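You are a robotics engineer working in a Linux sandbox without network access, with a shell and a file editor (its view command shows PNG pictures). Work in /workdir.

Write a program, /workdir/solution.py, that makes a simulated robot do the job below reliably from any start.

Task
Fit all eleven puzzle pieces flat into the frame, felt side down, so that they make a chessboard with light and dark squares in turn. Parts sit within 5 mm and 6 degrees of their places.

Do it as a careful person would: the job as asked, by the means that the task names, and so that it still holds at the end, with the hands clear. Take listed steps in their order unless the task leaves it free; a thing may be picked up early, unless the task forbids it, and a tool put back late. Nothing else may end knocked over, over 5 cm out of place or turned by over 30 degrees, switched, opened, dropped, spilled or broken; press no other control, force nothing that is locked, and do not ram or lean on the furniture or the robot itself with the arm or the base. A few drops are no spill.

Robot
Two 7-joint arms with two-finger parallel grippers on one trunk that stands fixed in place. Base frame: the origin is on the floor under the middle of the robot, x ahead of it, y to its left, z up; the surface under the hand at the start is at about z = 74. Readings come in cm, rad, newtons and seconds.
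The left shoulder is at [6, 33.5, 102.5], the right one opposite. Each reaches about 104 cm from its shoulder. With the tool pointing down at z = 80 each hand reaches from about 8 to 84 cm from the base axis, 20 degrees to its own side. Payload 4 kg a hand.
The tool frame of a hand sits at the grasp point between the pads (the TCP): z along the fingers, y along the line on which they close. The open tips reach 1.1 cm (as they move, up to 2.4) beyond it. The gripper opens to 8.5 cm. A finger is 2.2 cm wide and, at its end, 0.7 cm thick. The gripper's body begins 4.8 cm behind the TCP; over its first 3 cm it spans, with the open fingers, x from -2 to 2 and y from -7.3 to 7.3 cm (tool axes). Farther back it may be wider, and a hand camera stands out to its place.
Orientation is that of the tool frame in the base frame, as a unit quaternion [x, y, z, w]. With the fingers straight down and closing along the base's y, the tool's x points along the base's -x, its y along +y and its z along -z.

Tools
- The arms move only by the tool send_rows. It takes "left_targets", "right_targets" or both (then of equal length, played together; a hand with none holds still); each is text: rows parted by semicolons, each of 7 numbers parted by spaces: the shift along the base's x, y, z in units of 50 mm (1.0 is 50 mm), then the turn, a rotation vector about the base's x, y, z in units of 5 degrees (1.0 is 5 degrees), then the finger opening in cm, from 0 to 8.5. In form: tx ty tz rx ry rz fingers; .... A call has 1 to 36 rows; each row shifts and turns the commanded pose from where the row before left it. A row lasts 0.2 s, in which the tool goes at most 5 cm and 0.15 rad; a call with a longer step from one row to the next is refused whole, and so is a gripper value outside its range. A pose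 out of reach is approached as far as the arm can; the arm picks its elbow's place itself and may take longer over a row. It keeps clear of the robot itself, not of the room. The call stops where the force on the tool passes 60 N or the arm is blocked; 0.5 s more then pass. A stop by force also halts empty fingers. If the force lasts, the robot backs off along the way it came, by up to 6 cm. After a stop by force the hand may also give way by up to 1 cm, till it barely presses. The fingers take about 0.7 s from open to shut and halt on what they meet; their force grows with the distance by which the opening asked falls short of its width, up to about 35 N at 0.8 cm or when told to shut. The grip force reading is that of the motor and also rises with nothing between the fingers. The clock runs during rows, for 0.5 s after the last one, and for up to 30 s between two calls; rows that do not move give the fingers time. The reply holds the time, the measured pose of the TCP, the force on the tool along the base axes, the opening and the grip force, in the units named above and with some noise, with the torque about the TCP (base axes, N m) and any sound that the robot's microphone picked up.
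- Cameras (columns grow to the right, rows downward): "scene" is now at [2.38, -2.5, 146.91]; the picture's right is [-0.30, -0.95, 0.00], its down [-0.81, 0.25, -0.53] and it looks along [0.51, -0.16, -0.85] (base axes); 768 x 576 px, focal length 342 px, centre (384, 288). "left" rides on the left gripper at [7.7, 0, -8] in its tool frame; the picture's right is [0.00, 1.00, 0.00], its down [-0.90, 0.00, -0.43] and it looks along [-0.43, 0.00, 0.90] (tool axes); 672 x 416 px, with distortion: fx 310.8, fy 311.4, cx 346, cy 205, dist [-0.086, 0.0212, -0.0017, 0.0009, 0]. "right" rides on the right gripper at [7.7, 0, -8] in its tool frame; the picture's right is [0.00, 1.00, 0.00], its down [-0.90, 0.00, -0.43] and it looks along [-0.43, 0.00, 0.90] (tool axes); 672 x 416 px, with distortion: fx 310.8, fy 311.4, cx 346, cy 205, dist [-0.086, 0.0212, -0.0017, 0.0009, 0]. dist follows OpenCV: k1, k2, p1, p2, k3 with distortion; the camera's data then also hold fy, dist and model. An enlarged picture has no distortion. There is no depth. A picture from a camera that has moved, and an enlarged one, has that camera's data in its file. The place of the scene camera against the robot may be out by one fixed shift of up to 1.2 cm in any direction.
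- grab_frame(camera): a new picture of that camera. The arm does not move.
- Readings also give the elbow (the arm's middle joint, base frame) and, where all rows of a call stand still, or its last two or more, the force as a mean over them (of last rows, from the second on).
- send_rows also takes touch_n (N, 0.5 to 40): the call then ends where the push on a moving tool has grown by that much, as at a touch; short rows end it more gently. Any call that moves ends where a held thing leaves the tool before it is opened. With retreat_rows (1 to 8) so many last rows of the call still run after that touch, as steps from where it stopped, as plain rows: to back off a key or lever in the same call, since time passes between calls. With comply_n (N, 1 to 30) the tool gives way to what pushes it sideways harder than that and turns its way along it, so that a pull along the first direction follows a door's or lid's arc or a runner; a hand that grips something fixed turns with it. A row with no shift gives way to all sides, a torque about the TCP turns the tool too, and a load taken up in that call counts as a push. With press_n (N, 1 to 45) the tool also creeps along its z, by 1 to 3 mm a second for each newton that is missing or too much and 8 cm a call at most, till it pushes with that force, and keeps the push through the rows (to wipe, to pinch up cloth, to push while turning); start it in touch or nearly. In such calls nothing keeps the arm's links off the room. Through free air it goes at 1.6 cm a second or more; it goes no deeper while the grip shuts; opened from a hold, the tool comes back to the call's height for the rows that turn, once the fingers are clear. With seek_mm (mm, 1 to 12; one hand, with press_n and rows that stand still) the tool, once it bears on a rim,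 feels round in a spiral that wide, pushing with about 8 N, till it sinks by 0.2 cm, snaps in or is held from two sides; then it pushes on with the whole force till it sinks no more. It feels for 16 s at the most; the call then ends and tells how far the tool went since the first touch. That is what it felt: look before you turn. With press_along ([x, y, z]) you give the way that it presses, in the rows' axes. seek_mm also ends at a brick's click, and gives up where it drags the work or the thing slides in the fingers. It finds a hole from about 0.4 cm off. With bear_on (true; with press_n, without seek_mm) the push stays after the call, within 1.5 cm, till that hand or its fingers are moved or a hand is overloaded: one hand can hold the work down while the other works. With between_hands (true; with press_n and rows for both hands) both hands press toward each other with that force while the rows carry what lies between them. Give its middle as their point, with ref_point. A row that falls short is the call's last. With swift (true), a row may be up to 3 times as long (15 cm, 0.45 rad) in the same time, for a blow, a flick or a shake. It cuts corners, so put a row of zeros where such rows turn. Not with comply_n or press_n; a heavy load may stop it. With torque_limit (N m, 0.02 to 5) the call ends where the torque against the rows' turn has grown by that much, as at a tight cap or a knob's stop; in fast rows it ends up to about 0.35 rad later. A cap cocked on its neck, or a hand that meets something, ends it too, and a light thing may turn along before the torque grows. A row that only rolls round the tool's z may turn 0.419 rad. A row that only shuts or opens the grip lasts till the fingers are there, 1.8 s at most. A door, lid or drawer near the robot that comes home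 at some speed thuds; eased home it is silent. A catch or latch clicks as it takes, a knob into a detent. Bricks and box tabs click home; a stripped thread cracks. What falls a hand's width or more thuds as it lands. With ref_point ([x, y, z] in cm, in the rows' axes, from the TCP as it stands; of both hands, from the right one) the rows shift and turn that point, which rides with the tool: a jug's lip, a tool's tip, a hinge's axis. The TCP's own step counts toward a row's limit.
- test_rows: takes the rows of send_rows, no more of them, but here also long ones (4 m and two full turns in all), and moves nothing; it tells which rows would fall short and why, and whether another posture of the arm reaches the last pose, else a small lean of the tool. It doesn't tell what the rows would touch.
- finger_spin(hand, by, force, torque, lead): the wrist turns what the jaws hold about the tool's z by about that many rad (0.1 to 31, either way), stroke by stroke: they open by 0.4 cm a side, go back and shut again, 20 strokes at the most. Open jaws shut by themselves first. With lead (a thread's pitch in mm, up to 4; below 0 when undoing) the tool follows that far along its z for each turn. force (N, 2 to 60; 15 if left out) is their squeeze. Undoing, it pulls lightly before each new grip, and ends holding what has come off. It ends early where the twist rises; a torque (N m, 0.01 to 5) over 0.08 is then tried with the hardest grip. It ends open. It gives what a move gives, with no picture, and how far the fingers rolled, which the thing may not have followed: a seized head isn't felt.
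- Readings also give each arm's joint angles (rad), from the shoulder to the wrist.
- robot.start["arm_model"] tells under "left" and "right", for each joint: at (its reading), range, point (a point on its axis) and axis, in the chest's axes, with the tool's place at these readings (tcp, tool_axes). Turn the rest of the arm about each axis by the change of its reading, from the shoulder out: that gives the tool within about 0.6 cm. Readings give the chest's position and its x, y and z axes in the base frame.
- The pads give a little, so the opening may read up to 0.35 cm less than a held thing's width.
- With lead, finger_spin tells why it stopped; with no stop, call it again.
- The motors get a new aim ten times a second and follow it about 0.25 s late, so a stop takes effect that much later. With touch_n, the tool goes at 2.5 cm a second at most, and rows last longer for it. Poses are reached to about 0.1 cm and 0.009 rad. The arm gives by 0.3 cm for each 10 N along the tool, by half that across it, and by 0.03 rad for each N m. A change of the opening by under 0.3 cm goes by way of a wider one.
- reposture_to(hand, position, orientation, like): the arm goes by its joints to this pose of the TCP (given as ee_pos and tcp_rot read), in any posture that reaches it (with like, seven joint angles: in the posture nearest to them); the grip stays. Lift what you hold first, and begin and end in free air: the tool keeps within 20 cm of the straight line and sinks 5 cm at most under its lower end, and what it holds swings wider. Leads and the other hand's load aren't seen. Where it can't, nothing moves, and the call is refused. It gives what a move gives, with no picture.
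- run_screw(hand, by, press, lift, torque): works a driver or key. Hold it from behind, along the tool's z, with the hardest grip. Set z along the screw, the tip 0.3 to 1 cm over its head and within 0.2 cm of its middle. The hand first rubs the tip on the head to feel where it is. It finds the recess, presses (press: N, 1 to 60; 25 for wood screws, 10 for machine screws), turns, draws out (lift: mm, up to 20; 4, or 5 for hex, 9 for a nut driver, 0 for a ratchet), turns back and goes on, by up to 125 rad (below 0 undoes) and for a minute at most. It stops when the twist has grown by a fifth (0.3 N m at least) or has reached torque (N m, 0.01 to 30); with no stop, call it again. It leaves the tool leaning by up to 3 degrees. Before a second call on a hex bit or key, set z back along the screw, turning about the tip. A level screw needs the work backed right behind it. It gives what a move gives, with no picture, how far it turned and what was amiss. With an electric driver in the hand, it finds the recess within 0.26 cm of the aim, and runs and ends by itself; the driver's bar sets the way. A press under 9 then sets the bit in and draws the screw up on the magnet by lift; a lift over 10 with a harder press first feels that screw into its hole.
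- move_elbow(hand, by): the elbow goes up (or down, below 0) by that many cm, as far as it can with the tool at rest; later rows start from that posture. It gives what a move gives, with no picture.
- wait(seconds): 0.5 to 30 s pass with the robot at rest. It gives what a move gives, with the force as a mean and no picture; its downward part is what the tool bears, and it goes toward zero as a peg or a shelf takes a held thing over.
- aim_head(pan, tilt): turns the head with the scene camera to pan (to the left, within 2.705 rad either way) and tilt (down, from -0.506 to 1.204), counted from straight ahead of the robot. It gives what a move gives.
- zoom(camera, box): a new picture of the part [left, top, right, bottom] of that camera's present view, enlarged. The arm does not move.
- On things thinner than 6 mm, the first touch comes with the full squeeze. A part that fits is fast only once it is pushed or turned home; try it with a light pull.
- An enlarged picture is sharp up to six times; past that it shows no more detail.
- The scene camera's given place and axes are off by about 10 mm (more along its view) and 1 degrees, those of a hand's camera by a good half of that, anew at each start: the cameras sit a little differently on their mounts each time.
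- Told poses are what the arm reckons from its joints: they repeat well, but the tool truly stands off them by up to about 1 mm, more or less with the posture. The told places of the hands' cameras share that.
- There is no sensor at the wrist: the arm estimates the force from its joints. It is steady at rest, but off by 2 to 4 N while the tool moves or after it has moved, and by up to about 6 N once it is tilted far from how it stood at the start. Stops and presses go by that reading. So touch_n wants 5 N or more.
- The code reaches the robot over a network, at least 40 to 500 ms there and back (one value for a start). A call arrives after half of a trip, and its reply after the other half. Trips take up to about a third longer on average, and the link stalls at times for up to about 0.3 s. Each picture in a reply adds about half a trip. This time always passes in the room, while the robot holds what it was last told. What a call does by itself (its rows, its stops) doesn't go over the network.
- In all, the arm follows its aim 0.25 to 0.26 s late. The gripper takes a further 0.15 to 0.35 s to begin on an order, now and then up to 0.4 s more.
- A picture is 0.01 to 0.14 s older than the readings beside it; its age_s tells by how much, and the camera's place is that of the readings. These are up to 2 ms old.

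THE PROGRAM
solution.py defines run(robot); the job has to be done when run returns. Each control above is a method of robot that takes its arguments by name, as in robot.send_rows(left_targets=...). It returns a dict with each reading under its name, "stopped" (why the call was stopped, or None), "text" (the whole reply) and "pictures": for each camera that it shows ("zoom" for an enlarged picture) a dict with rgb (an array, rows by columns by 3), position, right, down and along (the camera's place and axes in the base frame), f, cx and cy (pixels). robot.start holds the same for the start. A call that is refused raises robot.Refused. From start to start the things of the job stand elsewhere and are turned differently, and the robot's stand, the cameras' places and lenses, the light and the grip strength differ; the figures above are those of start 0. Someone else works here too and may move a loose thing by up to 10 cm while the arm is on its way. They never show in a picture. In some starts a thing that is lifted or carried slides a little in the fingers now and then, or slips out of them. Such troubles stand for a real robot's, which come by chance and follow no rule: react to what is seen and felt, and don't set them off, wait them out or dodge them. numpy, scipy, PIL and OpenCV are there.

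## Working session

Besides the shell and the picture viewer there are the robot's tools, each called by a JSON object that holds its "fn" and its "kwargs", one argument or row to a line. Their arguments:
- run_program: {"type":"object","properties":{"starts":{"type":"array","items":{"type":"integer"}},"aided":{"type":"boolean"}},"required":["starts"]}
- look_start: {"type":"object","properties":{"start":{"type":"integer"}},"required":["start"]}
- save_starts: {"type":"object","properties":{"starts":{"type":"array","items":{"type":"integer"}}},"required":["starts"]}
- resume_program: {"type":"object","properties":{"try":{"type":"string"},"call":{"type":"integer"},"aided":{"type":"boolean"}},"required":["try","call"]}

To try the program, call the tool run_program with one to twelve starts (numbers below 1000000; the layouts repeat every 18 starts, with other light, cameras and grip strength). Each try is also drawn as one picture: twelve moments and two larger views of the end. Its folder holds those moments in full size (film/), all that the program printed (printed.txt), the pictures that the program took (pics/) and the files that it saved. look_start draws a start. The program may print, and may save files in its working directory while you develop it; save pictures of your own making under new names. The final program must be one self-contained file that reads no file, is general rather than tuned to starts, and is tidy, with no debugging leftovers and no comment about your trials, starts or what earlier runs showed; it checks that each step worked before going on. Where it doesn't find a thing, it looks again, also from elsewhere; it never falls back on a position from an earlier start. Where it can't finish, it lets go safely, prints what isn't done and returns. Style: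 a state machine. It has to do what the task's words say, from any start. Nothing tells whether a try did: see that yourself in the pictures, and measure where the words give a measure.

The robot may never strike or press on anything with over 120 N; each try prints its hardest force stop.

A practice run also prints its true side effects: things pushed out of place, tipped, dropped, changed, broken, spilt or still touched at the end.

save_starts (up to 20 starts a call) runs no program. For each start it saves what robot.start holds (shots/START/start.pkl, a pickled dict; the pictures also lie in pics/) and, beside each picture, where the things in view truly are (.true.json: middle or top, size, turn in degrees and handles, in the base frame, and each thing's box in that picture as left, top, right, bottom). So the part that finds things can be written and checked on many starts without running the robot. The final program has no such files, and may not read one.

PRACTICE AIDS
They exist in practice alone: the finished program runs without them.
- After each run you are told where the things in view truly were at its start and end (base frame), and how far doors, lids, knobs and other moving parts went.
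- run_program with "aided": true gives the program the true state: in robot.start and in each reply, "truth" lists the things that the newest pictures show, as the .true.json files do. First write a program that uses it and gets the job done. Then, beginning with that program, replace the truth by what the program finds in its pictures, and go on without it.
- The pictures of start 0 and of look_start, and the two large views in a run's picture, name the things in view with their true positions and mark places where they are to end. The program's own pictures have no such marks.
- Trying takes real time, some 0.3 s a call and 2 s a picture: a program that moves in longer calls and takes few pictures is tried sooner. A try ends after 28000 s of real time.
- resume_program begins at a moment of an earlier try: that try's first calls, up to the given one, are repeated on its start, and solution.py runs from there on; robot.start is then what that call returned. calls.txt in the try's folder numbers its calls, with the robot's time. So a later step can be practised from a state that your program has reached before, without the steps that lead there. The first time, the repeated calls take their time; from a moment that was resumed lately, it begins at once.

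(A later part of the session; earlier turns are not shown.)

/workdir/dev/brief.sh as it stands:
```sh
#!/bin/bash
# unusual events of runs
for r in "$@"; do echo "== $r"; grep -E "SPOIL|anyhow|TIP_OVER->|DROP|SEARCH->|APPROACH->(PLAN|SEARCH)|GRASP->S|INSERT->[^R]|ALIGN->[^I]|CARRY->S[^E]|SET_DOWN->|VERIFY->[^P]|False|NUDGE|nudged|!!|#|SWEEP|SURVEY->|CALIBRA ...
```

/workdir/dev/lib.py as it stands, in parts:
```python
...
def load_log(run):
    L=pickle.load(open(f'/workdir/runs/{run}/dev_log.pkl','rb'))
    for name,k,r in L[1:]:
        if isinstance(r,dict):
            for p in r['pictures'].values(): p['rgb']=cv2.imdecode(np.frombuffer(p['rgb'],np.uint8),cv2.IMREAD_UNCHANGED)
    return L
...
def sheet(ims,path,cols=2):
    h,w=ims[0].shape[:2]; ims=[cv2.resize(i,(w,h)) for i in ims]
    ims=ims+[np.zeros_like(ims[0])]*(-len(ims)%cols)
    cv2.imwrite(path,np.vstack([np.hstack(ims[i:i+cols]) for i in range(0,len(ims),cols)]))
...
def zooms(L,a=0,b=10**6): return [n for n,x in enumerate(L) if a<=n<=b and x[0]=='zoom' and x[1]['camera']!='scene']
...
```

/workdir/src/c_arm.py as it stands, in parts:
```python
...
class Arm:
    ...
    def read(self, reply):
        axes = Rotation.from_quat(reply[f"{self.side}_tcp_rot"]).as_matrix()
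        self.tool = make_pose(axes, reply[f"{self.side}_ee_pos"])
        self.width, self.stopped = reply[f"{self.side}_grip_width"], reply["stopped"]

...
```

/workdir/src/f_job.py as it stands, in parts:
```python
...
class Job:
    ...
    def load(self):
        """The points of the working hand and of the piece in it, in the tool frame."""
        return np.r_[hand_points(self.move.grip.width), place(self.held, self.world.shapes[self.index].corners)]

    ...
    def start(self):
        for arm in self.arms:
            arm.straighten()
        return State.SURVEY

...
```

{"fn": "run_program", "kwargs": {
  "starts": [36,37,38,39,40,41,42,43,44,45,46,47]
}}

```text
start 36: the program ran to its end; ended at 641 s after 387 calls; force stops 0; side effects: none; picture: runs/016_start36/film.png
truly, at the start (base frame, cm): puzzle frame middle [48.7, -12.0, 74.8], turned -90.0 degrees; puzzle piece middle [32.5, -1.5, 74.9], turned 86.0 degrees; puzzle piece middle [57.8, -40.7, 74.9], turned 13.0 degrees; puzzle piece middle [71.8, -16.3, 74.9], turned 116.0 degrees; puzzle piece middle [69.1, 5.9, 74.9], turned -149.0 degrees; puzzle piece middle [31.3, -35.9, 74.9], turned -59.0 degrees; puzzle piece middle [42.4, 18.3, 74.9], turned -68.0 degrees; puzzle piece middle [57.4, 25.7, 74.9], turned 13.0 degrees; puzzle piece middle [42.7, -50.9, 74.9], turned 146.0 degrees; puzzle piece middle [32.2, 8.3, 74.9], turned -91.0 degrees; puzzle piece middle [32.0, -21.9, 74.9], turned -127.0 degrees; puzzle piece middle [41.3, 7.4, 74.9], turned -63.0 degrees; trackball ball middle [44.3, -39.1, 76.5], turned 152.0 degrees; small dish middle [44.3, -39.1, 75.1], turned -116.0 degrees
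truly, at the end (base frame, cm): puzzle frame middle [48.7, -12.0, 74.8], turned -90.0 degrees; puzzle piece middle [44.7, -5.9, 75.7], turned -90.0 degrees; puzzle piece middle [43.7, -9.0, 75.7], turned -90.0 degrees; puzzle piece middle [42.8, -13.9, 75.7], turned -90.0 degrees; puzzle piece middle [44.8, -18.1, 75.7], turned -90.0 degrees; puzzle piece middle [46.9, -16.0, 75.7], turned -90.0 degrees; puzzle piece middle [47.8, -11.9, 75.7], turned -90.0 degrees; puzzle piece middle [49.7, -6.9, 75.7], turned -91.0 degrees; puzzle piece middle [51.9, -17.1, 75.7], turned -90.0 degrees; puzzle piece middle [53.8, -6.9, 75.7], turned -90.0 degrees; puzzle piece middle [53.8, -11.0, 75.7], turned -90.0 degrees; puzzle piece middle [54.8, -16.0, 75.7], turned -90.0 degrees; trackball ball middle [44.3, -39.1, 76.5], turned 152.0 degrees; small dish middle [44.3, -39.1, 75.1], turned -116.0 degrees; new gear middle [44.7, -66.0, 76.0], turned -90.0 degrees; gear cover middle [34.7, -70.0, 75.3], turned -90.0 degrees
1 of 11 pieces lie in their places.
2 of 11 pieces lie in their places.
3 of 11 pieces lie in their places.
4 of 11 pieces lie in their places.
5 of 11 pieces lie in their places.
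6 of 11 pieces lie in their places.
7 of 11 pieces lie in their places.
8 of 11 pieces lie in their places.
9 of 11 pieces lie in their places.
10 of 11 pieces lie in their places.
11 of 11 pieces lie in their places.
All eleven pieces lie in the frame.

start 37: the program ran to its end; ended at 708 s after 390 calls; force stops 0; side effects: none; picture: runs/016_start37/film.png
truly, at the start (base frame, cm): puzzle frame middle [42.0, -15.4, 74.8], turned -97.0 degrees; puzzle piece middle [31.8, -36.2, 74.9], turned -116.0 degrees; puzzle piece middle [44.6, -41.6, 74.9], turned 159.0 degrees; puzzle piece middle [66.7, -20.7, 74.9], turned -151.0 degrees; puzzle piece middle [43.9, 12.9, 74.9], turned -103.0 degrees; puzzle piece middle [51.4, -32.7, 74.9], turned 70.0 degrees; puzzle piece middle [52.9, 24.9, 74.9], turned -139.0 degrees; puzzle piece middle [32.1, 22.7, 74.9], turned -120.0 degrees; puzzle piece middle [32.2, -52.4, 74.9], turned 147.0 degrees; puzzle piece middle [55.1, 11.6, 74.9], turned 175.0 degrees; puzzle piece middle [62.4, -6.3, 74.9], turned 53.0 degrees; puzzle piece middle [33.0, 6.1, 74.9], turned -89.0 degrees; trackball ball middle [55.8, -44.7, 76.5], turned 141.0 degrees; small dish middle [55.8, -44.7, 75.1], turned -127.0 degrees
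truly, at the end (base frame, cm): puzzle frame middle [42.0, -15.4, 74.8], turned -97.0 degrees; puzzle piece middle [48.5, -12.3, 75.7], turned 173.0 degrees; puzzle piece middle [45.6, -10.8, 75.7], turned 172.0 degrees; puzzle piece middle [40.7, -9.1, 75.7], turned 173.0 degrees; puzzle piece middle [36.5, -10.6, 75.7], turned 173.0 degrees; puzzle piece middle [38.3, -12.8, 75.7], turned 173.0 degrees; puzzle piece middle [42.1, -14.3, 75.7], turned 172.0 degrees; puzzle piece middle [46.8, -17.0, 75.7], turned 173.0 degrees; puzzle piece middle [36.7, -17.6, 75.7], turned 173.0 degrees; puzzle piece middle [46.4, -21.0, 75.7], turned 173.0 degrees; puzzle piece middle [42.3, -20.5, 75.7], turned 172.0 degrees; puzzle piece middle [37.2, -20.8, 75.7], turned 172.0 degrees; trackball ball middle [55.8, -44.7, 76.5], turned 141.0 degrees; new gear middle [44.7, -66.0, 76.0], turned -90.0 degrees; small dish middle [55.8, -44.7, 75.1], turned -127.0 degrees; gear cover middle [34.7, -70.0, 75.3], turned -90.0 degrees
1 of 11 pieces lie in their places.
2 of 11 pieces lie in their places.
3 of 11 pieces lie in their places.
4 of 11 pieces lie in their places.
5 of 11 pieces lie in their places.
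6 of 11 pieces lie in their places.
7 of 11 pieces lie in their places.
8 of 11 pieces lie in their places.
9 of 11 pieces lie in their places.
10 of 11 pieces lie in their places.
11 of 11 pieces lie in their places.
All eleven pieces lie in the frame.

start 38: the program ran to its end; ended at 604 s after 404 calls; force stops 0; side effects: none; picture: runs/016_start38/film.png
truly, at the start (base frame, cm): puzzle frame middle [68.6, 0.2, 74.8], turned 166.0 degrees; puzzle piece middle [46.9, -28.1, 74.9], turned 173.0 degrees; puzzle piece middle [34.4, -47.8, 74.9], turned 17.0 degrees; puzzle piece middle [46.7, -18.1, 74.9], turned -36.0 degrees; puzzle piece middle [43.4, 0.4, 74.9], turned -88.0 degrees; puzzle piece middle [44.9, -55.9, 74.9], turned -111.0 degrees; puzzle piece middle [69.6, 20.7, 74.9], turned 115.0 degrees; puzzle piece middle [33.0, -2.6, 74.9], turned 10.0 degrees; puzzle piece middle [34.4, -32.2, 74.9], turned -46.0 degrees; puzzle piece middle [43.1, 20.0, 74.9], turned -70.0 degrees; puzzle piece middle [36.7, -13.3, 74.9], turned -41.0 degrees; puzzle piece middle [29.7, 21.2, 74.9], turned 91.0 degrees; trackball ball middle [61.8, -48.9, 76.5], turned -153.0 degrees; small dish middle [61.8, -48.9, 75.1], turned -61.0 degrees
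truly, at the end (base frame, cm): puzzle frame middle [68.6, 0.2, 74.8], turned 166.0 degrees; puzzle piece middle [75.5, 2.6, 75.7], turned 166.0 degrees; puzzle piece middle [72.8, 4.3, 75.7], turned 166.0 degrees; puzzle piece middle [68.1, 6.5, 75.7], turned 166.0 degrees; puzzle piece middle [63.7, 5.5, 75.7], turned 166.0 degrees; puzzle piece middle [65.2, 3.0, 75.7], turned 166.0 degrees; puzzle piece middle [68.9, 1.1, 75.7], turned 166.0 degrees; puzzle piece middle [73.3, -2.0, 75.7], turned 166.0 degrees; puzzle piece middle [63.0, -1.7, 75.7], turned 166.0 degrees; puzzle piece middle [72.4, -5.9, 75.7], turned 166.0 degrees; puzzle piece middle [68.4, -4.9, 75.7], turned 166.0 degrees; puzzle piece middle [63.3, -4.8, 75.7], turned 166.0 degrees; new gear middle [44.7, -66.0, 76.0], turned -90.0 degrees; trackball ball middle [61.8, -48.9, 76.5], turned -153.0 degrees; gear cover middle [34.7, -70.0, 75.3], turned -90.0 degrees; gear holder middle [44.7, -70.0, 75.0], turned -90.0 degrees
1 of 11 pieces lie in their places.
2 of 11 pieces lie in their places.
3 of 11 pieces lie in their places.
4 of 11 pieces lie in their places.
Piece LDLD/DL.. slipped in the fingers or out of them.
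5 of 11 pieces lie in their places.
6 of 11 pieces lie in their places.
7 of 11 pieces lie in their places.
8 of 11 pieces lie in their places.
9 of 11 pieces lie in their places.
10 of 11 pieces lie in their places.
11 of 11 pieces lie in their places.
All eleven pieces lie in the frame.

start 39: the program ran to its end; ended at 635 s after 396 calls; force stops 0; side effects: none; picture: runs/016_start39/film.png
truly, at the start (base frame, cm): puzzle frame middle [53.3, -11.2, 74.8], turned -94.0 degrees; puzzle piece middle [50.9, -25.6, 74.9], turned 82.0 degrees; puzzle piece middle [44.8, -47.4, 74.9], turned -89.0 degrees; puzzle piece middle [66.9, -28.8, 74.9], turned 106.0 degrees; puzzle piece middle [49.0, 24.0, 74.9], turned -14.0 degrees; puzzle piece middle [35.4, -27.3, 74.9], turned 2.0 degrees; puzzle piece middle [36.4, -16.8, 74.9], turned 30.0 degrees; puzzle piece middle [70.7, 29.5, 74.9], turned -74.0 degrees; puzzle piece middle [47.8, -34.5, 74.9], turned 160.0 degrees; puzzle piece middle [38.2, 28.4, 74.9], turned -108.0 degrees; puzzle piece middle [38.4, 4.4, 74.9], turned -88.0 degrees; puzzle piece middle [59.6, 7.2, 74.9], turned -30.0 degrees; trackball ball middle [60.0, -44.4, 76.5], turned 154.0 degrees; small dish middle [60.0, -44.4, 75.1], turned -114.0 degrees; new gear middle [49.7, -61.0, 76.0], turned -90.0 degrees; gear holder middle [49.7, -65.0, 75.0], turned -90.0 degrees
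truly, at the end (base frame, cm): puzzle frame middle [53.3, -11.2, 74.8], turned -94.0 degrees; puzzle piece middle [56.9, -17.5, 75.7], turned 86.0 degrees; puzzle piece middle [58.2, -14.5, 75.7], turned 86.0 degrees; puzzle piece middle [59.5, -9.6, 75.7], turned 86.0 degrees; puzzle piece middle [57.6, -5.5, 75.7], turned 87.0 degrees; puzzle piece middle [55.4, -7.3, 75.7], turned 86.0 degrees; puzzle piece middle [54.3, -11.2, 75.7], turned 86.0 degrees; puzzle piece middle [51.9, -16.1, 75.7], turned 86.0 degrees; puzzle piece middle [50.5, -6.0, 75.7], turned 86.0 degrees; puzzle piece middle [48.0, -15.9, 75.7], turned 86.0 degrees; puzzle piece middle [48.3, -11.8, 75.7], turned 86.0 degrees; puzzle piece middle [47.5, -6.8, 75.7], turned 87.0 degrees; new gear middle [49.7, -61.0, 76.0], turned -90.0 degrees; gear cover middle [39.7, -65.0, 75.3], turned -90.0 degrees; trackball ball middle [60.0, -44.4, 76.5], turned 154.0 degrees; gear holder middle [49.7, -65.0, 75.0], turned -90.0 degrees
1 of 11 pieces lie in their places.
2 of 11 pieces lie in their places.
3 of 11 pieces lie in their places.
4 of 11 pieces lie in their places.
Piece .D/DL/.D/.L slipped in the fingers or out of them.
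5 of 11 pieces lie in their places.
6 of 11 pieces lie in their places.
7 of 11 pieces lie in their places.
8 of 11 pieces lie in their places.
9 of 11 pieces lie in their places.
10 of 11 pieces lie in their places.
11 of 11 pieces lie in their places.
All eleven pieces lie in the frame.

start 40: the program ran to its end; ended at 575 s after 397 calls; force stops 0; side effects: none; picture: runs/016_start40/film.png
truly, at the start (base frame, cm): puzzle frame middle [49.4, -3.2, 74.8], turned -82.0 degrees; puzzle piece middle [47.5, -19.5, 74.9], turned -99.0 degrees; puzzle piece middle [50.5, -43.2, 74.9], turned -158.0 degrees; puzzle piece middle [40.4, -28.1, 74.9], turned 1.0 degrees; puzzle piece middle [33.5, 25.2, 74.9], turned 28.0 degrees; puzzle piece middle [31.2, -41.5, 74.9], turned -53.0 degrees; puzzle piece middle [68.7, 27.9, 74.9], turned -127.0 degrees; puzzle piece middle [43.2, 29.7, 74.9], turned 45.0 degrees; puzzle piece middle [66.7, -20.9, 74.9], turned -102.0 degrees; puzzle piece middle [38.5, 13.3, 74.9], turned -67.0 degrees; puzzle piece middle [30.5, 4.2, 74.9], turned 175.0 degrees; puzzle piece middle [63.4, 17.4, 74.9], turned 22.0 degrees; trackball ball middle [63.4, -33.5, 76.5], turned 167.0 degrees; small dish middle [63.4, -33.5, 75.1], turned -101.0 degrees
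truly, at the end (base frame, cm): puzzle frame middle [49.4, -3.1, 74.8], turned -82.0 degrees; puzzle piece middle [43.9, -7.8, 75.7], turned 7.0 degrees; puzzle piece middle [47.1, -8.5, 75.7], turned 6.0 degrees; puzzle piece middle [52.2, -8.8, 75.7], turned 8.0 degrees; puzzle piece middle [55.9, -6.3, 75.7], turned 8.0 degrees; puzzle piece middle [53.7, -4.5, 75.7], turned 7.0 degrees; puzzle piece middle [49.6, -4.2, 75.7], turned 8.0 degrees; puzzle piece middle [44.3, -2.7, 75.7], turned 8.0 degrees; puzzle piece middle [54.0, 0.6, 75.7], turned 8.0 degrees; puzzle piece middle [43.8, 1.2, 75.7], turned 8.0 degrees; puzzle piece middle [47.9, 1.8, 75.7], turned 7.0 degrees; puzzle piece middle [52.7, 3.4, 75.7], turned 8.0 degrees; new gear middle [44.7, -56.0, 76.0], turned -90.0 degrees; gear cover middle [34.7, -60.0, 75.3], turned -90.0 degrees; output gear middle [44.7, -64.0, 76.9], turned -90.0 degrees; gear holder middle [44.7, -60.0, 75.0], turned -90.0 degrees
1 of 11 pieces lie in their places.
2 of 11 pieces lie in their places.
3 of 11 pieces lie in their places.
4 of 11 pieces lie in their places.
5 of 11 pieces lie in their places.
6 of 11 pieces lie in their places.
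7 of 11 pieces lie in their places.
8 of 11 pieces lie in their places.
9 of 11 pieces lie in their places.
10 of 11 pieces lie in their places.
11 of 11 pieces lie in their places.
All eleven pieces lie in the frame.

start 41: the program ran to its end; ended at 607 s after 361 calls; force stops 0; side effects: none; picture: runs/016_start41/film.png
truly, at the start (base frame, cm): puzzle frame middle [69.6, -0.2, 74.8], turned 3.0 degrees; puzzle piece middle [61.4, -15.7, 74.9], turned -72.0 degrees; puzzle piece middle [56.9, -39.8, 74.9], turned 61.0 degrees; puzzle piece middle [82.0, -21.2, 74.9], turned 68.0 degrees; puzzle piece middle [74.0, 17.9, 74.9], turned 32.0 degrees; puzzle piece middle [55.5, -28.8, 74.9], turned -94.0 degrees; puzzle piece middle [47.7, 35.8, 74.9], turned -138.0 degrees; puzzle piece middle [61.8, 20.6, 74.9], turned -90.0 degrees; puzzle piece middle [47.9, 4.6, 74.9], turned 61.0 degrees; puzzle piece middle [58.1, 30.7, 74.9], turned -62.0 degrees; puzzle piece middle [50.6, -6.3, 74.9], turned -125.0 degrees; puzzle piece middle [48.4, 18.3, 74.9], turned 97.0 degrees; trackball ball middle [71.7, -41.9, 76.5], turned 150.0 degrees; small dish middle [71.7, -41.9, 75.1], turned -118.0 degrees
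truly, at the end (base frame, cm): puzzle frame middle [69.6, -0.2, 74.8], turned 3.0 degrees; puzzle piece middle [75.5, 4.2, 75.7], turned -177.0 degrees; puzzle piece middle [72.3, 5.0, 75.7], turned -177.0 degrees; puzzle piece middle [67.2, 5.8, 75.7], turned -177.0 degrees; puzzle piece middle [63.3, 3.5, 75.7], turned -177.0 degrees; puzzle piece middle [65.4, 1.7, 75.7], turned -177.0 degrees; puzzle piece middle [69.5, 0.9, 75.7], turned -178.0 degrees; puzzle piece middle [74.6, -0.9, 75.7], turned -177.0 degrees; puzzle piece middle [64.7, -3.5, 75.7], turned -177.0 degrees; puzzle piece middle [74.8, -5.0, 75.7], turned -177.0 degrees; puzzle piece middle [70.8, -5.2, 75.7], turned -177.0 degrees; puzzle piece middle [65.9, -6.4, 75.7], turned -177.0 degrees; gear cover middle [49.7, -60.0, 75.3], turned -90.0 degrees; new gear middle [59.7, -56.0, 76.0], turned -90.0 degrees; output gear middle [59.7, -64.0, 76.9], turned -90.0 degrees; gear holder middle [59.7, -60.0, 75.0], turned -90.0 degrees
1 of 11 pieces lie in their places.
2 of 11 pieces lie in their places.
3 of 11 pieces lie in their places.
4 of 11 pieces lie in their places.
5 of 11 pieces lie in their places.
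6 of 11 pieces lie in their places.
7 of 11 pieces lie in their places.
8 of 11 pieces lie in their places.
9 of 11 pieces lie in their places.
10 of 11 pieces lie in their places.
11 of 11 pieces lie in their places.
All eleven pieces lie in the frame.

start 42: the program ran to its end; ended at 670 s after 412 calls; force stops 0; side effects: none; picture: runs/016_start42/film.png
truly, at the start (base frame, cm): puzzle frame middle [77.7, -5.5, 74.8], turned -101.0 degrees; puzzle piece middle [59.4, -11.1, 74.9], turned -149.0 degrees; puzzle piece middle [56.3, -22.4, 74.9], turned -33.0 degrees; puzzle piece middle [63.4, -41.2, 74.9], turned 9.0 degrees; puzzle piece middle [79.3, 22.0, 74.9], turned 106.0 degrees; puzzle piece middle [71.9, -26.0, 74.9], turned 103.0 degrees; puzzle piece middle [51.1, 9.4, 74.9], turned 97.0 degrees; puzzle piece middle [57.5, 29.2, 74.9], turned -81.0 degrees; puzzle piece middle [54.3, -1.2, 74.9], turned 14.0 degrees; puzzle piece middle [67.3, 34.3, 74.9], turned -41.0 degrees; puzzle piece middle [55.1, 18.0, 74.9], turned 4.0 degrees; puzzle piece middle [64.2, 12.2, 74.9], turned -60.0 degrees; trackball ball middle [76.0, -41.1, 76.5], turned -157.0 degrees; small dish middle [76.0, -41.1, 75.1], turned -65.0 degrees; new gear middle [64.7, -56.0, 76.0], turned -90.0 degrees; gear cover middle [54.7, -60.0, 75.3], turned -90.0 degrees
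truly, at the end (base frame, cm): puzzle frame middle [77.8, -5.5, 74.8], turned -101.0 degrees; puzzle piece middle [71.1, -8.4, 75.7], turned -11.0 degrees; puzzle piece middle [73.9, -9.9, 75.7], turned -11.0 degrees; puzzle piece middle [78.7, -11.9, 75.7], turned -11.0 degrees; puzzle piece middle [83.0, -10.6, 75.7], turned -11.0 degrees; puzzle piece middle [81.4, -8.3, 75.7], turned -11.0 degrees; puzzle piece middle [77.5, -6.6, 75.7], turned -11.0 degrees; puzzle piece middle [73.0, -3.6, 75.7], turned -10.0 degrees; puzzle piece middle [83.3, -3.6, 75.7], turned -11.0 degrees; puzzle piece middle [73.8, 0.4, 75.7], turned -11.0 degrees; puzzle piece middle [77.8, -0.4, 75.7], turned -11.0 degrees; puzzle piece middle [82.9, -0.3, 75.7], turned -11.0 degrees; gear cover middle [54.7, -60.0, 75.3], turned -90.0 degrees; new gear middle [64.7, -56.0, 76.0], turned -90.0 degrees; output gear middle [64.7, -64.0, 76.9], turned -90.0 degrees; gear holder middle [64.7, -60.0, 75.0], turned -90.0 degrees
1 of 11 pieces lie in their places.
2 of 11 pieces lie in their places.
3 of 11 pieces lie in their places.
4 of 11 pieces lie in their places.
5 of 11 pieces lie in their places.
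6 of 11 pieces lie in their places.
7 of 11 pieces lie in their places.
8 of 11 pieces lie in their places.
9 of 11 pieces lie in their places.
Piece .D./DLD/.DL slipped in the fingers or out of them.
10 of 11 pieces lie in their places.
11 of 11 pieces lie in their places.
All eleven pieces lie in the frame.

start 43: the program ran to its end; ended at 566 s after 403 calls; force stops 0; side effects: none; picture: runs/016_start43/film.png
truly, at the start (base frame, cm): puzzle frame middle [54.7, 0.8, 74.8], turned -176.0 degrees; puzzle piece middle [64.4, -34.0, 74.9], turned 32.0 degrees; puzzle piece middle [51.0, -47.5, 74.9], turned 56.0 degrees; puzzle piece middle [49.6, -28.7, 74.9], turned -108.0 degrees; puzzle piece middle [74.5, -11.9, 74.9], turned 36.0 degrees; puzzle piece middle [51.5, -18.7, 74.9], turned 94.0 degrees; puzzle piece middle [49.8, 25.8, 74.9], turned -20.0 degrees; puzzle piece middle [57.8, 33.6, 74.9], turned 96.0 degrees; puzzle piece middle [62.3, -18.2, 74.9], turned -20.0 degrees; puzzle piece middle [76.2, 25.3, 74.9], turned -22.0 degrees; puzzle piece middle [66.6, 19.2, 74.9], turned 117.0 degrees; puzzle piece middle [81.4, 4.7, 74.9], turned -34.0 degrees
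truly, at the end (base frame, cm): puzzle frame middle [54.7, 0.8, 74.8], turned -176.0 degrees; puzzle piece middle [50.2, 6.6, 75.7], turned -86.0 degrees; puzzle piece middle [49.4, 3.6, 75.7], turned -85.0 degrees; puzzle piece middle [48.8, -1.7, 75.7], turned -85.0 degrees; puzzle piece middle [51.2, -5.5, 75.7], turned -85.0 degrees; puzzle piece middle [53.0, -3.3, 75.7], turned -85.0 degrees; puzzle piece middle [53.7, 0.7, 75.7], turned -85.0 degrees; puzzle piece middle [55.3, 5.9, 75.7], turned -85.0 degrees; puzzle piece middle [58.2, -4.0, 75.7], turned -86.0 degrees; puzzle piece middle [59.3, 6.2, 75.7], turned -86.0 degrees; puzzle piece middle [59.6, 2.1, 75.7], turned -85.0 degrees; puzzle piece middle [61.1, -2.8, 75.7], turned -85.0 degrees; gear cover middle [49.7, -65.0, 75.3], turned -90.0 degrees; new gear middle [59.7, -61.0, 76.0], turned -90.0 degrees; gear holder middle [59.7, -65.0, 75.0], turned -90.0 degrees; output gear middle [59.7, -69.0, 76.9], turned -90.0 degrees
1 of 11 pieces lie in their places.
2 of 11 pieces lie in their places.
3 of 11 pieces lie in their places.
4 of 11 pieces lie in their places.
5 of 11 pieces lie in their places.
6 of 11 pieces lie in their places.
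7 of 11 pieces lie in their places.
Piece LDL/DL./L.. slipped in the fingers or out of them.
8 of 11 pieces lie in their places.
9 of 11 pieces lie in their places.
10 of 11 pieces lie in their places.
11 of 11 pieces lie in their places.
All eleven pieces lie in the frame.

start 44: the program ran to its end; ended at 653 s after 395 calls; force stops 0; side effects: none; picture: runs/016_start44/film.png
truly, at the start (base frame, cm): puzzle frame middle [73.7, -7.0, 74.8], turned -90.0 degrees; puzzle piece middle [57.1, -10.9, 74.9], turned -35.0 degrees; puzzle piece middle [59.0, -28.7, 74.9], turned 179.0 degrees; puzzle piece middle [66.5, -49.4, 74.9], turned -100.0 degrees; puzzle piece middle [83.0, 34.4, 74.9], turned -140.0 degrees; puzzle piece middle [68.1, -28.1, 74.9], turned 35.0 degrees; puzzle piece middle [55.1, 2.6, 74.9], turned 101.0 degrees; puzzle piece middle [70.8, 17.7, 74.9], turned 32.0 degrees; puzzle piece middle [78.1, -29.1, 74.9], turned -109.0 degrees; puzzle piece middle [71.6, 8.1, 74.9], turned -88.0 degrees; puzzle piece middle [85.7, 14.8, 74.9], turned 143.0 degrees; puzzle piece middle [57.1, 13.7, 74.9], turned -91.0 degrees; trackball ball middle [76.6, -43.9, 76.5], turned -150.0 degrees; small dish middle [76.6, -43.9, 75.1], turned -58.0 degrees; gear cover middle [59.7, -65.0, 75.3], turned -90.0 degrees; new gear middle [69.7, -61.0, 76.0], turned -90.0 degrees
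truly, at the end (base frame, cm): puzzle frame middle [73.7, -7.0, 74.8], turned -90.0 degrees; puzzle piece middle [69.7, -0.9, 75.7], turned -90.0 degrees; puzzle piece middle [68.7, -4.0, 75.7], turned -90.0 degrees; puzzle piece middle [67.6, -9.0, 75.7], turned -90.0 degrees; puzzle piece middle [69.8, -13.0, 75.7], turned -90.0 degrees; puzzle piece middle [71.8, -11.1, 75.7], turned -90.0 degrees; puzzle piece middle [72.7, -7.1, 75.7], turned -90.0 degrees; puzzle piece middle [74.7, -2.0, 75.7], turned -90.0 degrees; puzzle piece middle [76.8, -12.0, 75.7], turned -90.0 degrees; puzzle piece middle [78.8, -1.9, 75.7], turned -90.0 degrees; puzzle piece middle [78.8, -6.0, 75.7], turned -90.0 degrees; puzzle piece middle [79.8, -11.0, 75.7], turned -90.0 degrees; gear cover middle [59.7, -65.0, 75.3], turned -90.0 degrees
1 of 11 pieces lie in their places.
2 of 11 pieces lie in their places.
3 of 11 pieces lie in their places.
4 of 11 pieces lie in their places.
5 of 11 pieces lie in their places.
6 of 11 pieces lie in their places.
7 of 11 pieces lie in their places.
8 of 11 pieces lie in their places.
9 of 11 pieces lie in their places.
10 of 11 pieces lie in their places.
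11 of 11 pieces lie in their places.
All eleven pieces lie in the frame.

start 45: the program ran to its end; ended at 546 s after 391 calls; force stops 0; side effects: none; picture: runs/016_start45/film.png
truly, at the start (base frame, cm): puzzle frame middle [73.1, 7.2, 74.8], turned -7.0 degrees; puzzle piece middle [82.6, -10.0, 74.9], turned 102.0 degrees; puzzle piece middle [67.3, -33.4, 74.9], turned -91.0 degrees; puzzle piece middle [45.1, -25.7, 74.9], turned -90.0 degrees; puzzle piece middle [67.4, 22.8, 74.9], turned 104.0 degrees; puzzle piece middle [47.2, -10.6, 74.9], turned -131.0 degrees; puzzle piece middle [50.8, -1.9, 74.9], turned 99.0 degrees; puzzle piece middle [48.5, 37.3, 74.9], turned 129.0 degrees; puzzle piece middle [71.2, -12.0, 74.9], turned -137.0 degrees; puzzle piece middle [56.2, 14.8, 74.9], turned -160.0 degrees; puzzle piece middle [53.6, 25.5, 74.9], turned -119.0 degrees; puzzle piece middle [69.8, 38.1, 74.9], turned 79.0 degrees; new gear middle [59.7, -51.0, 76.0], turned -90.0 degrees; trackball ball middle [77.8, -23.4, 76.5], turned -162.0 degrees; small dish middle [77.8, -23.4, 75.1], turned -70.0 degrees; gear cover middle [49.7, -55.0, 75.3], turned -90.0 degrees
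truly, at the end (base frame, cm): puzzle frame middle [73.3, 7.1, 74.8], turned -7.0 degrees; puzzle piece middle [79.8, 10.3, 75.7], turned 173.0 degrees; puzzle piece middle [76.8, 11.7, 75.7], turned 173.0 degrees; puzzle piece middle [72.0, 13.3, 75.7], turned 173.0 degrees; puzzle piece middle [67.7, 11.7, 75.7], turned 173.0 degrees; puzzle piece middle [69.5, 9.5, 75.7], turned 173.0 degrees; puzzle piece middle [73.4, 8.1, 75.7], turned 173.0 degrees; puzzle piece middle [78.1, 5.4, 75.7], turned 173.0 degrees; puzzle piece middle [67.9, 4.7, 75.7], turned 173.0 degrees; puzzle piece middle [77.6, 1.5, 75.7], turned 173.0 degrees; puzzle piece middle [73.6, 2.0, 75.7], turned 173.0 degrees; puzzle piece middle [68.5, 1.6, 75.7], turned 173.0 degrees; gear cover middle [49.7, -55.0, 75.3], turned -90.0 degrees; new gear middle [59.7, -51.0, 76.0], turned -90.0 degrees; output gear middle [59.7, -59.0, 76.9], turned -90.0 degrees; gear holder middle [59.7, -55.0, 75.0], turned -90.0 degrees
1 of 11 pieces lie in their places.
2 of 11 pieces lie in their places.
3 of 11 pieces lie in their places.
4 of 11 pieces lie in their places.
5 of 11 pieces lie in their places.
6 of 11 pieces lie in their places.
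7 of 11 pieces lie in their places.
8 of 11 pieces lie in their places.
9 of 11 pieces lie in their places.
10 of 11 pieces lie in their places.
11 of 11 pieces lie in their places.
All eleven pieces lie in the frame.

start 46: the program ran to its end; ended at 561 s after 382 calls; force stops 0; side effects: none; picture: runs/016_start46/film.png
truly, at the start (base frame, cm): puzzle frame middle [44.2, -8.7, 74.8], turned -90.0 degrees; puzzle piece middle [28.1, -8.0, 74.9], turned -136.0 degrees; puzzle piece middle [30.9, -39.3, 74.9], turned 14.0 degrees; puzzle piece middle [37.7, -26.1, 74.9], turned -96.0 degrees; puzzle piece middle [25.1, 8.3, 74.9], turned 107.0 degrees; puzzle piece middle [51.0, -27.3, 74.9], turned 164.0 degrees; puzzle piece middle [59.7, 31.2, 74.9], turned -40.0 degrees; puzzle piece middle [42.6, 16.7, 74.9], turned -99.0 degrees; puzzle piece middle [28.6, -24.6, 74.9], turned 136.0 degrees; puzzle piece middle [53.2, 11.2, 74.9], turned 68.0 degrees; puzzle piece middle [27.1, 23.7, 74.9], turned -14.0 degrees; puzzle piece middle [35.0, 8.6, 74.9], turned -87.0 degrees; trackball ball middle [46.0, -37.7, 76.5], turned 167.0 degrees; small dish middle [46.0, -37.7, 75.1], turned -101.0 degrees
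truly, at the end (base frame, cm): puzzle frame middle [44.2, -8.7, 74.8], turned -90.0 degrees; puzzle piece middle [48.3, -14.8, 75.7], turned 90.0 degrees; puzzle piece middle [49.3, -11.7, 75.7], turned 90.0 degrees; puzzle piece middle [50.3, -6.6, 75.7], turned 90.0 degrees; puzzle piece middle [48.2, -2.7, 75.7], turned 90.0 degrees; puzzle piece middle [46.1, -4.7, 75.7], turned 90.0 degrees; puzzle piece middle [45.4, -8.8, 75.7], turned 90.0 degrees; puzzle piece middle [43.3, -13.8, 75.7], turned 90.0 degrees; puzzle piece middle [41.1, -3.7, 75.7], turned 90.0 degrees; puzzle piece middle [39.2, -13.8, 75.7], turned 90.0 degrees; puzzle piece middle [39.2, -9.8, 75.7], turned 90.0 degrees; puzzle piece middle [38.2, -4.7, 75.7], turned 90.0 degrees; new gear middle [39.7, -61.0, 76.0], turned -90.0 degrees; trackball ball middle [46.0, -37.7, 76.5], turned 167.0 degrees; small dish middle [46.0, -37.7, 75.1], turned -101.0 degrees; gear holder middle [39.7, -65.0, 75.0], turned -90.0 degrees
1 of 11 pieces lie in their places.
2 of 11 pieces lie in their places.
3 of 11 pieces lie in their places.
4 of 11 pieces lie in their places.
5 of 11 pieces lie in their places.
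6 of 11 pieces lie in their places.
7 of 11 pieces lie in their places.
8 of 11 pieces lie in their places.
9 of 11 pieces lie in their places.
10 of 11 pieces lie in their places.
11 of 11 pieces lie in their places.
All eleven pieces lie in the frame.

start 47: the program ran to its end; ended at 575 s after 388 calls; force stops 0; side effects: none; picture: runs/016_start47/film.png
truly, at the start (base frame, cm): puzzle frame middle [72.1, -15.2, 74.8], turned -85.0 degrees; puzzle piece middle [78.7, -34.4, 74.9], turned 136.0 degrees; puzzle piece middle [53.7, -52.2, 74.9], turned -159.0 degrees; puzzle piece middle [68.6, -33.1, 74.9], turned -146.0 degrees; puzzle piece middle [75.0, 15.5, 74.9], turned -155.0 degrees; puzzle piece middle [54.8, -27.1, 74.9], turned 90.0 degrees; puzzle piece middle [68.8, 5.3, 74.9], turned -51.0 degrees; puzzle piece middle [53.5, 15.9, 74.9], turned 178.0 degrees; puzzle piece middle [51.5, -36.2, 74.9], turned -22.0 degrees; puzzle piece middle [64.4, 22.4, 74.9], turned 118.0 degrees; puzzle piece middle [50.2, -10.4, 74.9], turned -93.0 degrees; puzzle piece middle [85.5, 1.4, 74.9], turned -8.0 degrees
truly, at the end (base frame, cm): puzzle frame middle [72.2, -15.2, 74.8], turned -85.0 degrees; puzzle piece middle [66.4, -19.7, 75.7], turned 4.0 degrees; puzzle piece middle [69.5, -20.5, 75.7], turned 4.0 degrees; puzzle piece middle [74.6, -21.1, 75.7], turned 5.0 degrees; puzzle piece middle [78.5, -18.8, 75.7], turned 5.0 degrees; puzzle piece middle [76.3, -16.9, 75.7], turned 4.0 degrees; puzzle piece middle [72.3, -16.3, 75.7], turned 4.0 degrees; puzzle piece middle [67.2, -14.6, 75.7], turned 4.0 degrees; puzzle piece middle [77.0, -11.8, 75.7], turned 4.0 degrees; puzzle piece middle [66.7, -10.6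, 75.7], turned 4.0 degrees; puzzle piece middle [70.9, -10.3, 75.7], turned 4.0 degrees; puzzle piece middle [75.7, -8.9, 75.7], turned 4.0 degrees; gear cover middle [54.7, -70.0, 75.3], turned -90.0 degrees; new gear middle [64.7, -66.0, 76.0], turned -90.0 degrees; trackball ball middle [70.7, -45.3, 76.5], turned 166.0 degrees
1 of 11 pieces lie in their places.
2 of 11 pieces lie in their places.
3 of 11 pieces lie in their places.
4 of 11 pieces lie in their places.
5 of 11 pieces lie in their places.
6 of 11 pieces lie in their places.
7 of 11 pieces lie in their places.
8 of 11 pieces lie in their places.
9 of 11 pieces lie in their places.
10 of 11 pieces lie in their places.
11 of 11 pieces lie in their places.
All eleven pieces lie in the frame.
```

```bash
cd /workdir; dev/brief.sh 016_start3[6-9] 016_start4[0-7] 2>/dev/null | head -1; cd runs; ../dev/brief.sh 016_start* | grep -v "CALIBRATE->\|SURVEY->CAL\|SURVEY->PLAN\|INSPECT->DONE\|PLAN->INSPECT" | cut -c1-130
```

```text
== 016_start3[6-9]
== 016_start36
== 016_start37
== 016_start38
APPROACH->SEARCH 147-151 
SEARCH->PLAN 152-154 (50.02 -24.39 75.79 y-33.4 s0.0) 
 # 192 send_rows z80.83 F [1.5, -2.1, 0.3] g 2.63 stopped in row 19 (right hand): left
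CARRY->SLIPPED 191-192 
 anyhow 10 4 (59.68 -2.62 77.41 y170.4 s11.1)
 file 10 [+3.98 -1.13 +3.8d z+0.82 s11.1] False
SEARCH->PLAN 195-206 (59.68 -2.62 77.41 y170.4 s11.1) 
 # 357 send_rows z80.31 F [-0.2, -1.5, -0.3] g 3.92 stopped in row 6 (right hand): touch
INSERT->ALIGN 357-359 
== 016_start39
 # 187 send_rows z80.93 F [1.1, -2.0, 0.9] g 0.64 stopped in row 14 (left hand): left
CARRY->SLIPPED 186-187 
SEARCH->PLAN 190-192 (52.56 9.75 75.76 y33.1 s0.0) 
== 016_start40
APPROACH->SEARCH 269-271 
SEARCH->PLAN 272-274 (40.95 -16.83 75.80 y-102.5 s0.0) 
== 016_start41
== 016_start42
 # 137 send_rows z76.97 F [-0.6, 3.2, 1.4] g 3.95 stopped in row 12 (left hand): touch
SET_DOWN->PLAN 135-139 (75.46 18.49 75.78 y40.1 s0.0) 
 # 342 send_rows z80.81 F [2.3, -1.5, 0.0] g 4.65 stopped in row 9 (right hand): left
CARRY->SLIPPED 341-342 
SEARCH->PLAN 345-347 (62.81 23.36 75.78 y-62.6 s0.0) 
GRASP->SEARCH 352-360 width 7.56
SEARCH->PLAN 361-363 (68.04 22.35 75.78 y-62.6 s0.0) 
== 016_start43
 # 281 send_rows z80.54 F [-1.6, -0.7, -2.7] g 4.62 stopped in row 8 (left hand): left
CARRY->SLIPPED 280-281 
SEARCH->PLAN 284-286 (71.88 20.60 75.77 y-42.4 s0.0) 
APPROACH->SEARCH 341-343 
SEARCH->PLAN 344-346 (54.24 -12.94 75.77 y74.1 s0.0) 
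== 016_start44
SET_DOWN->PLAN 360-364 (60.53 12.50 75.80 y-99.7 s0.0) 
== 016_start45
APPROACH->SEARCH 63-65 
SEARCH->PLAN 66-68 (89.73 -16.26 75.78 y94.9 s0.0) 
SET_DOWN->PLAN 85-89 (60.43 -20.52 75.77 y-179.8 s0.0) 
== 016_start46
== 016_start47
 # 138 send_rows z77.00 F [-1.9, 0.3, 1.0] g 3.96 stopped in row 13 (left hand): touch
SET_DOWN->PLAN 136-140 (57.46 3.50 75.76 y-40.1 s0.0) 
```

View /workdir/runs/016_start45/film.png

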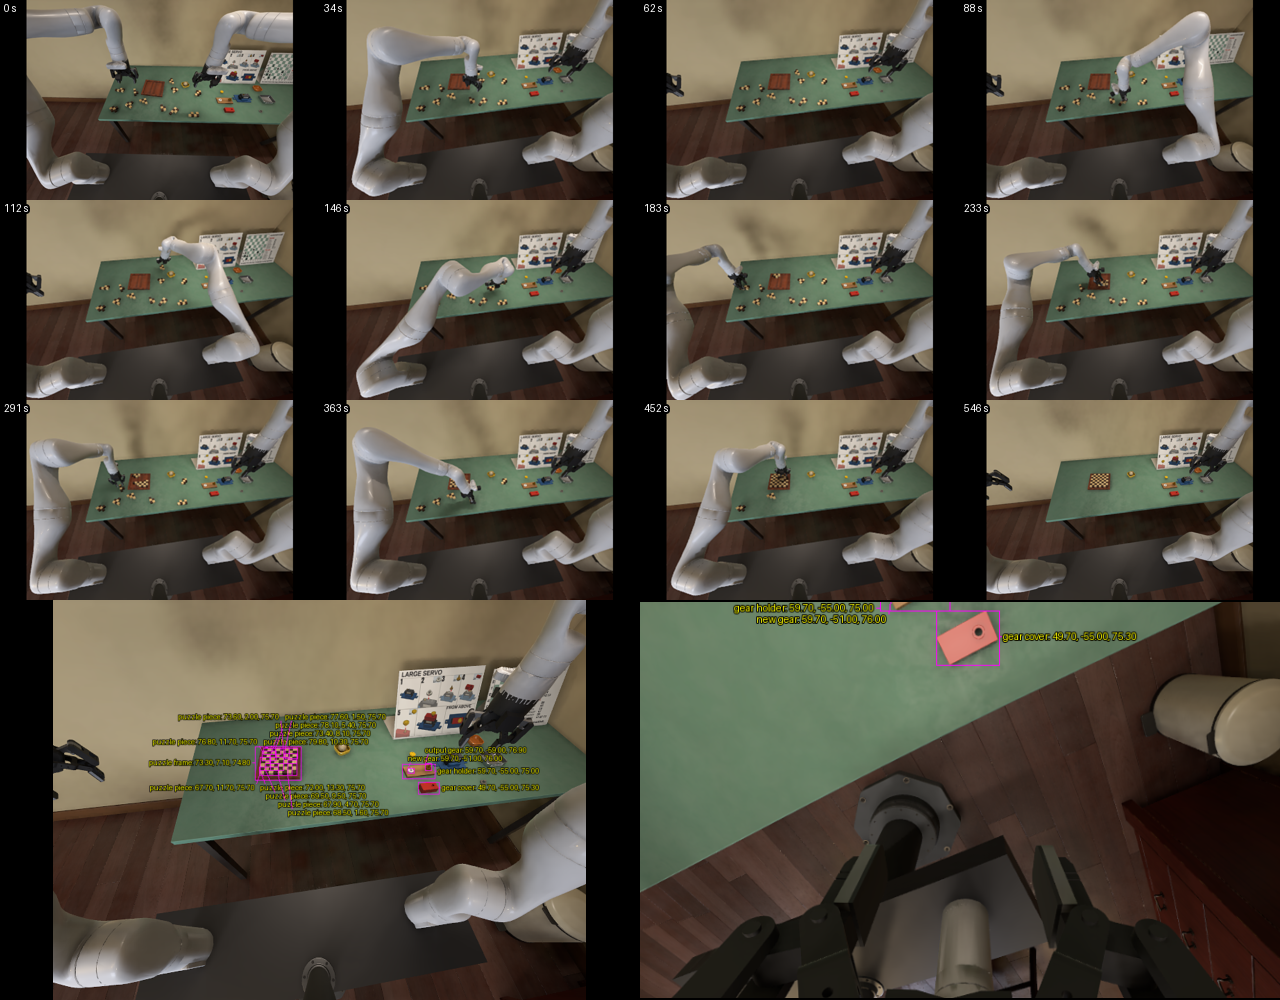

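```bash
cd /workdir && grep -n -A14 "CARRY->SLIPPED" runs/016_start42/dev_log.txt | cut -c1-190; echo; grep -B8 -A8 "INSERT->ALIGN" runs/016_start38/dev_log.txt | cut -c1-170; python - <<'E'
exec(open('dev/lib.py').read())
L=load_log('016_start42')
for n in range(349,364):
    name,k,r=L[n]
    print(n,name,{a:(b if len(str(b))<30 else '..') for a,b in k.items()}, {a:r[a] for a in r if a in('clock','stopped') or a.endswith(('ee_pos','grip_width')) and ('left' in str(k))==('left' in a)})
ims=[L[n][2]['pictures']['zoom']['rgb'][...,::-1] for n in zooms(L,345,364)]
print(zooms(L,345,364)); sheet(ims,'tmp/v.png',2)
E
```

```text
157:CARRY->SLIPPED calls 341-342 t571 r1016  q [ 0.48  1.05 -0.41  1.14  0.65  0.5  -0.38] model [62.15  0.44  0.07]
158-SLIPPED->SEARCH calls 343-344 t574 r1021 
159-SEARCH->PLAN calls 345-347 t576 r1027 (62.81 23.36 75.78 y-62.6 s0.0) 
160-   best alone [ 0.03  0.02 -0.16] gap 0.095
161-PLAN->APPROACH calls 348-347 t576 r1027 piece 6 right w5.9 lean25 depth0.78 drop0.20 spot False at (62.81 23.36 75.78 y-62.6 s0.0)
162-APPROACH->GRASP calls 348-351 t580 r1033 (62.80 23.35 75.78 y-62.2 s0.0)  q [ 0.74  1.15 -0.3   0.79  0.56  0.87 -0.63] model [68.24  0.84 -0.49]
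163-GRASP->SEARCH calls 352-360 t595 r1052 width 7.56
164-SEARCH->PLAN calls 361-363 t597 r1056 (68.04 22.35 75.78 y-62.6 s0.0) 
165-   best alone [ 0.03  0.02 -0.16] gap 0.095
166-PLAN->APPROACH calls 364-363 t597 r1056 piece 6 right w5.9 lean31 depth0.78 drop0.05 spot False at (68.04 22.35 75.78 y-62.6 s0.0)
167-APPROACH->GRASP calls 364-367 t600 r1062 (68.06 22.33 75.78 y-62.3 s0.0)  q [ 0.7   1.16 -0.27  0.81  0.59  0.73 -0.62] model [67.99  0.7  -0.47]
168-GRASP->CARRY calls 368-373 t611 r1075 width 5.91
169-CARRY->ALIGN calls 374-375 t615 r1082  q [-0.13  1.31 -1.05  0.95  0.61  0.94  0.89] model [65.39  0.95  1.51]
170-   both 376 [-0.11 +0.06 -0.8d z+2.69 s0.5] inhand [-0.04  0.07  0.    0.02 -0.13 -0.73] board (77.77 -5.52 73.99 y-10.8 s0.1)
171-   best alone [ 0.03  0.02 -0.15] gap 0.098

CARRY->ALIGN calls 347-348 t531 r1006  q [ 0.81  1.23  0.97  0.74 -0.9   1.45 -2.01] model [69.23  1.3  -2.35]
   both 349 [+0.32 +0.25 +0.3d z+2.58 s0.5] inhand [ 0.04  0.15 -0.14  0.97 -0.38  0.32] board (68.62 0.21 74.02 y166.6 s0.5)
   best alone [ 0.04  0.02 -0.37] gap 0.070
   both 353 [+0.02 -0.04 -0.5d z+2.10 s0.7] inhand [ 0.02  0.11 -0.15  1.02 -0.33  0.33] board (68.67 0.24 74.03 y166.6 s0.4)
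   best alone [ 0.05  0.02 -0.19] gap 0.090
ALIGN->INSERT calls 349-356 t539 r1025 
   # 357 send_rows z80.31 F [-0.2, -1.5, -0.3] g 3.92 stopped in row 6 (right hand): the force on the tool changed by as much as was asked; the commanded pose now l []
   both 358 [-0.03 -0.37 -0.3d z+1.71 s1.3] inhand [-0.05 -0.17 -0.51 -0.24  0.14  0.47] board (68.69 0.22 74.02 y166.6 s0.4)
INSERT->ALIGN calls 357-359 t542 r1035 
   both 360 [-0.02 -0.31 -0.7d z+2.29 s1.4] inhand [-0.02 -0.17 -0.5  -0.35  0.49  0.03] board (68.67 0.21 74.02 y166.6 s0.4)
   best alone [ 0.05  0.02 -0.17] gap 0.086
   both 364 [-0.01 -0.03 +0.1d z+2.16 s0.4] inhand [-0.02 -0.17 -0.51 -0.25  0.41  0.18] board (68.65 0.22 74.02 y166.6 s0.4)
   best alone [ 0.05  0.02 -0.17] gap 0.090
ALIGN->INSERT calls 360-367 t550 r1054 
   both 369 [-0.03 +0.02 -0.2d z+0.89 s0.5] inhand [-0.01 -0.16 -0.51 -0.26  0.1   0.41] board (68.66 0.22 74.03 y166.7 s0.3)
   best all [0. 0. 0.] gap 0.065
INSERT->RELEASE calls 368-370 t555 r1065 
349 send_rows {'right_targets': '..'} {'stopped': None, 'clock': 579.5, 'right_ee_pos': [62.51, 23.23, 81.62], 'right_grip_width': 8.51}
350 zoom {'camera': 'right', 'box': [0, 0, 672, 416]} {'stopped': None}
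351 test_rows {'right_targets': '..'} {'stopped': None}
352 send_rows {'right_targets': '..'} {'stopped': None, 'clock': 581.7, 'right_ee_pos': [62.54, 23.22, 81.69], 'right_grip_width': 7.53}
353 send_rows {'right_targets': '..'} {'stopped': None, 'clock': 583.3, 'right_ee_pos': [62.53, 23.2, 78.36], 'right_grip_width': 7.53}
354 send_rows {'right_targets': '..'} {'stopped': None, 'clock': 584.7, 'right_ee_pos': [62.53, 23.22, 78.4], 'right_grip_width': 7.53}
355 send_rows {'right_targets': '..'} {'stopped': None, 'clock': 586.1, 'right_ee_pos': [62.51, 23.23, 78.37], 'right_grip_width': 7.53}
356 send_rows {'right_targets': '..'} {'stopped': None, 'clock': 587.5, 'right_ee_pos': [62.54, 23.2, 78.39], 'right_grip_width': 7.53}
357 send_rows {'right_targets': '..', 'touch_n': 6.0} {'stopped': None, 'clock': 590.1, 'right_ee_pos': [62.52, 23.15, 77.29], 'right_grip_width': 7.53}
358 send_rows {'right_targets': '..'} {'stopped': None, 'clock': 591.8, 'right_ee_pos': [62.61, 23.2, 77.44], 'right_grip_width': 4.65}
359 send_rows {'right_targets': '..'} {'stopped': None, 'clock': 593.2, 'right_ee_pos': [62.58, 23.2, 77.25], 'right_grip_width': 7.56}
360 send_rows {'right_targets': '..'} {'stopped': None, 'clock': 595.2, 'right_ee_pos': [62.57, 23.18, 81.74], 'right_grip_width': 7.56}
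361 test_rows {'right_targets': '..'} {'stopped': None}
362 send_rows {'right_targets': '..'} {'stopped': None, 'clock': 597.2, 'right_ee_pos': [59.88, 21.62, 88.23], 'right_grip_width': 8.51}
363 zoom {'camera': 'right', 'box': [0, 0, 672, 416]} {'stopped': None}
[347, 350, 363]
```

View /workdir/start0/pics/000_scene.png

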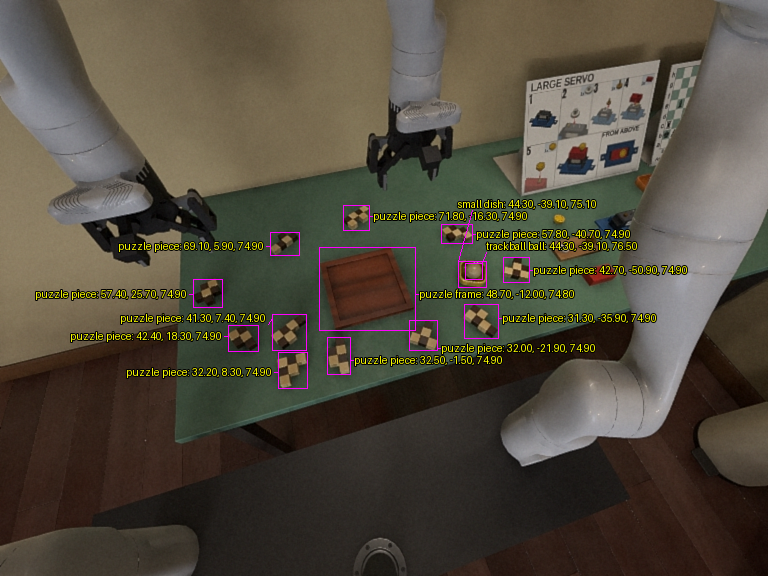

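```bash
cd /workdir && python - <<'E'
import pickle,cv2,numpy as np
ims=[]
for st in (9,5):
    s=pickle.load(open(f'shots/{st}/start.pkl','rb'))
    im=np.asarray(s['pictures']['scene']['rgb'])[...,::-1]
    ims.append(cv2.resize(im[100:300,520:768],None,fx=2.6,fy=2.6,interpolation=cv2.INTER_CUBIC))
cv2.imwrite('tmp/card.png',np.hstack(ims))
E
```

```text
(no output)
```

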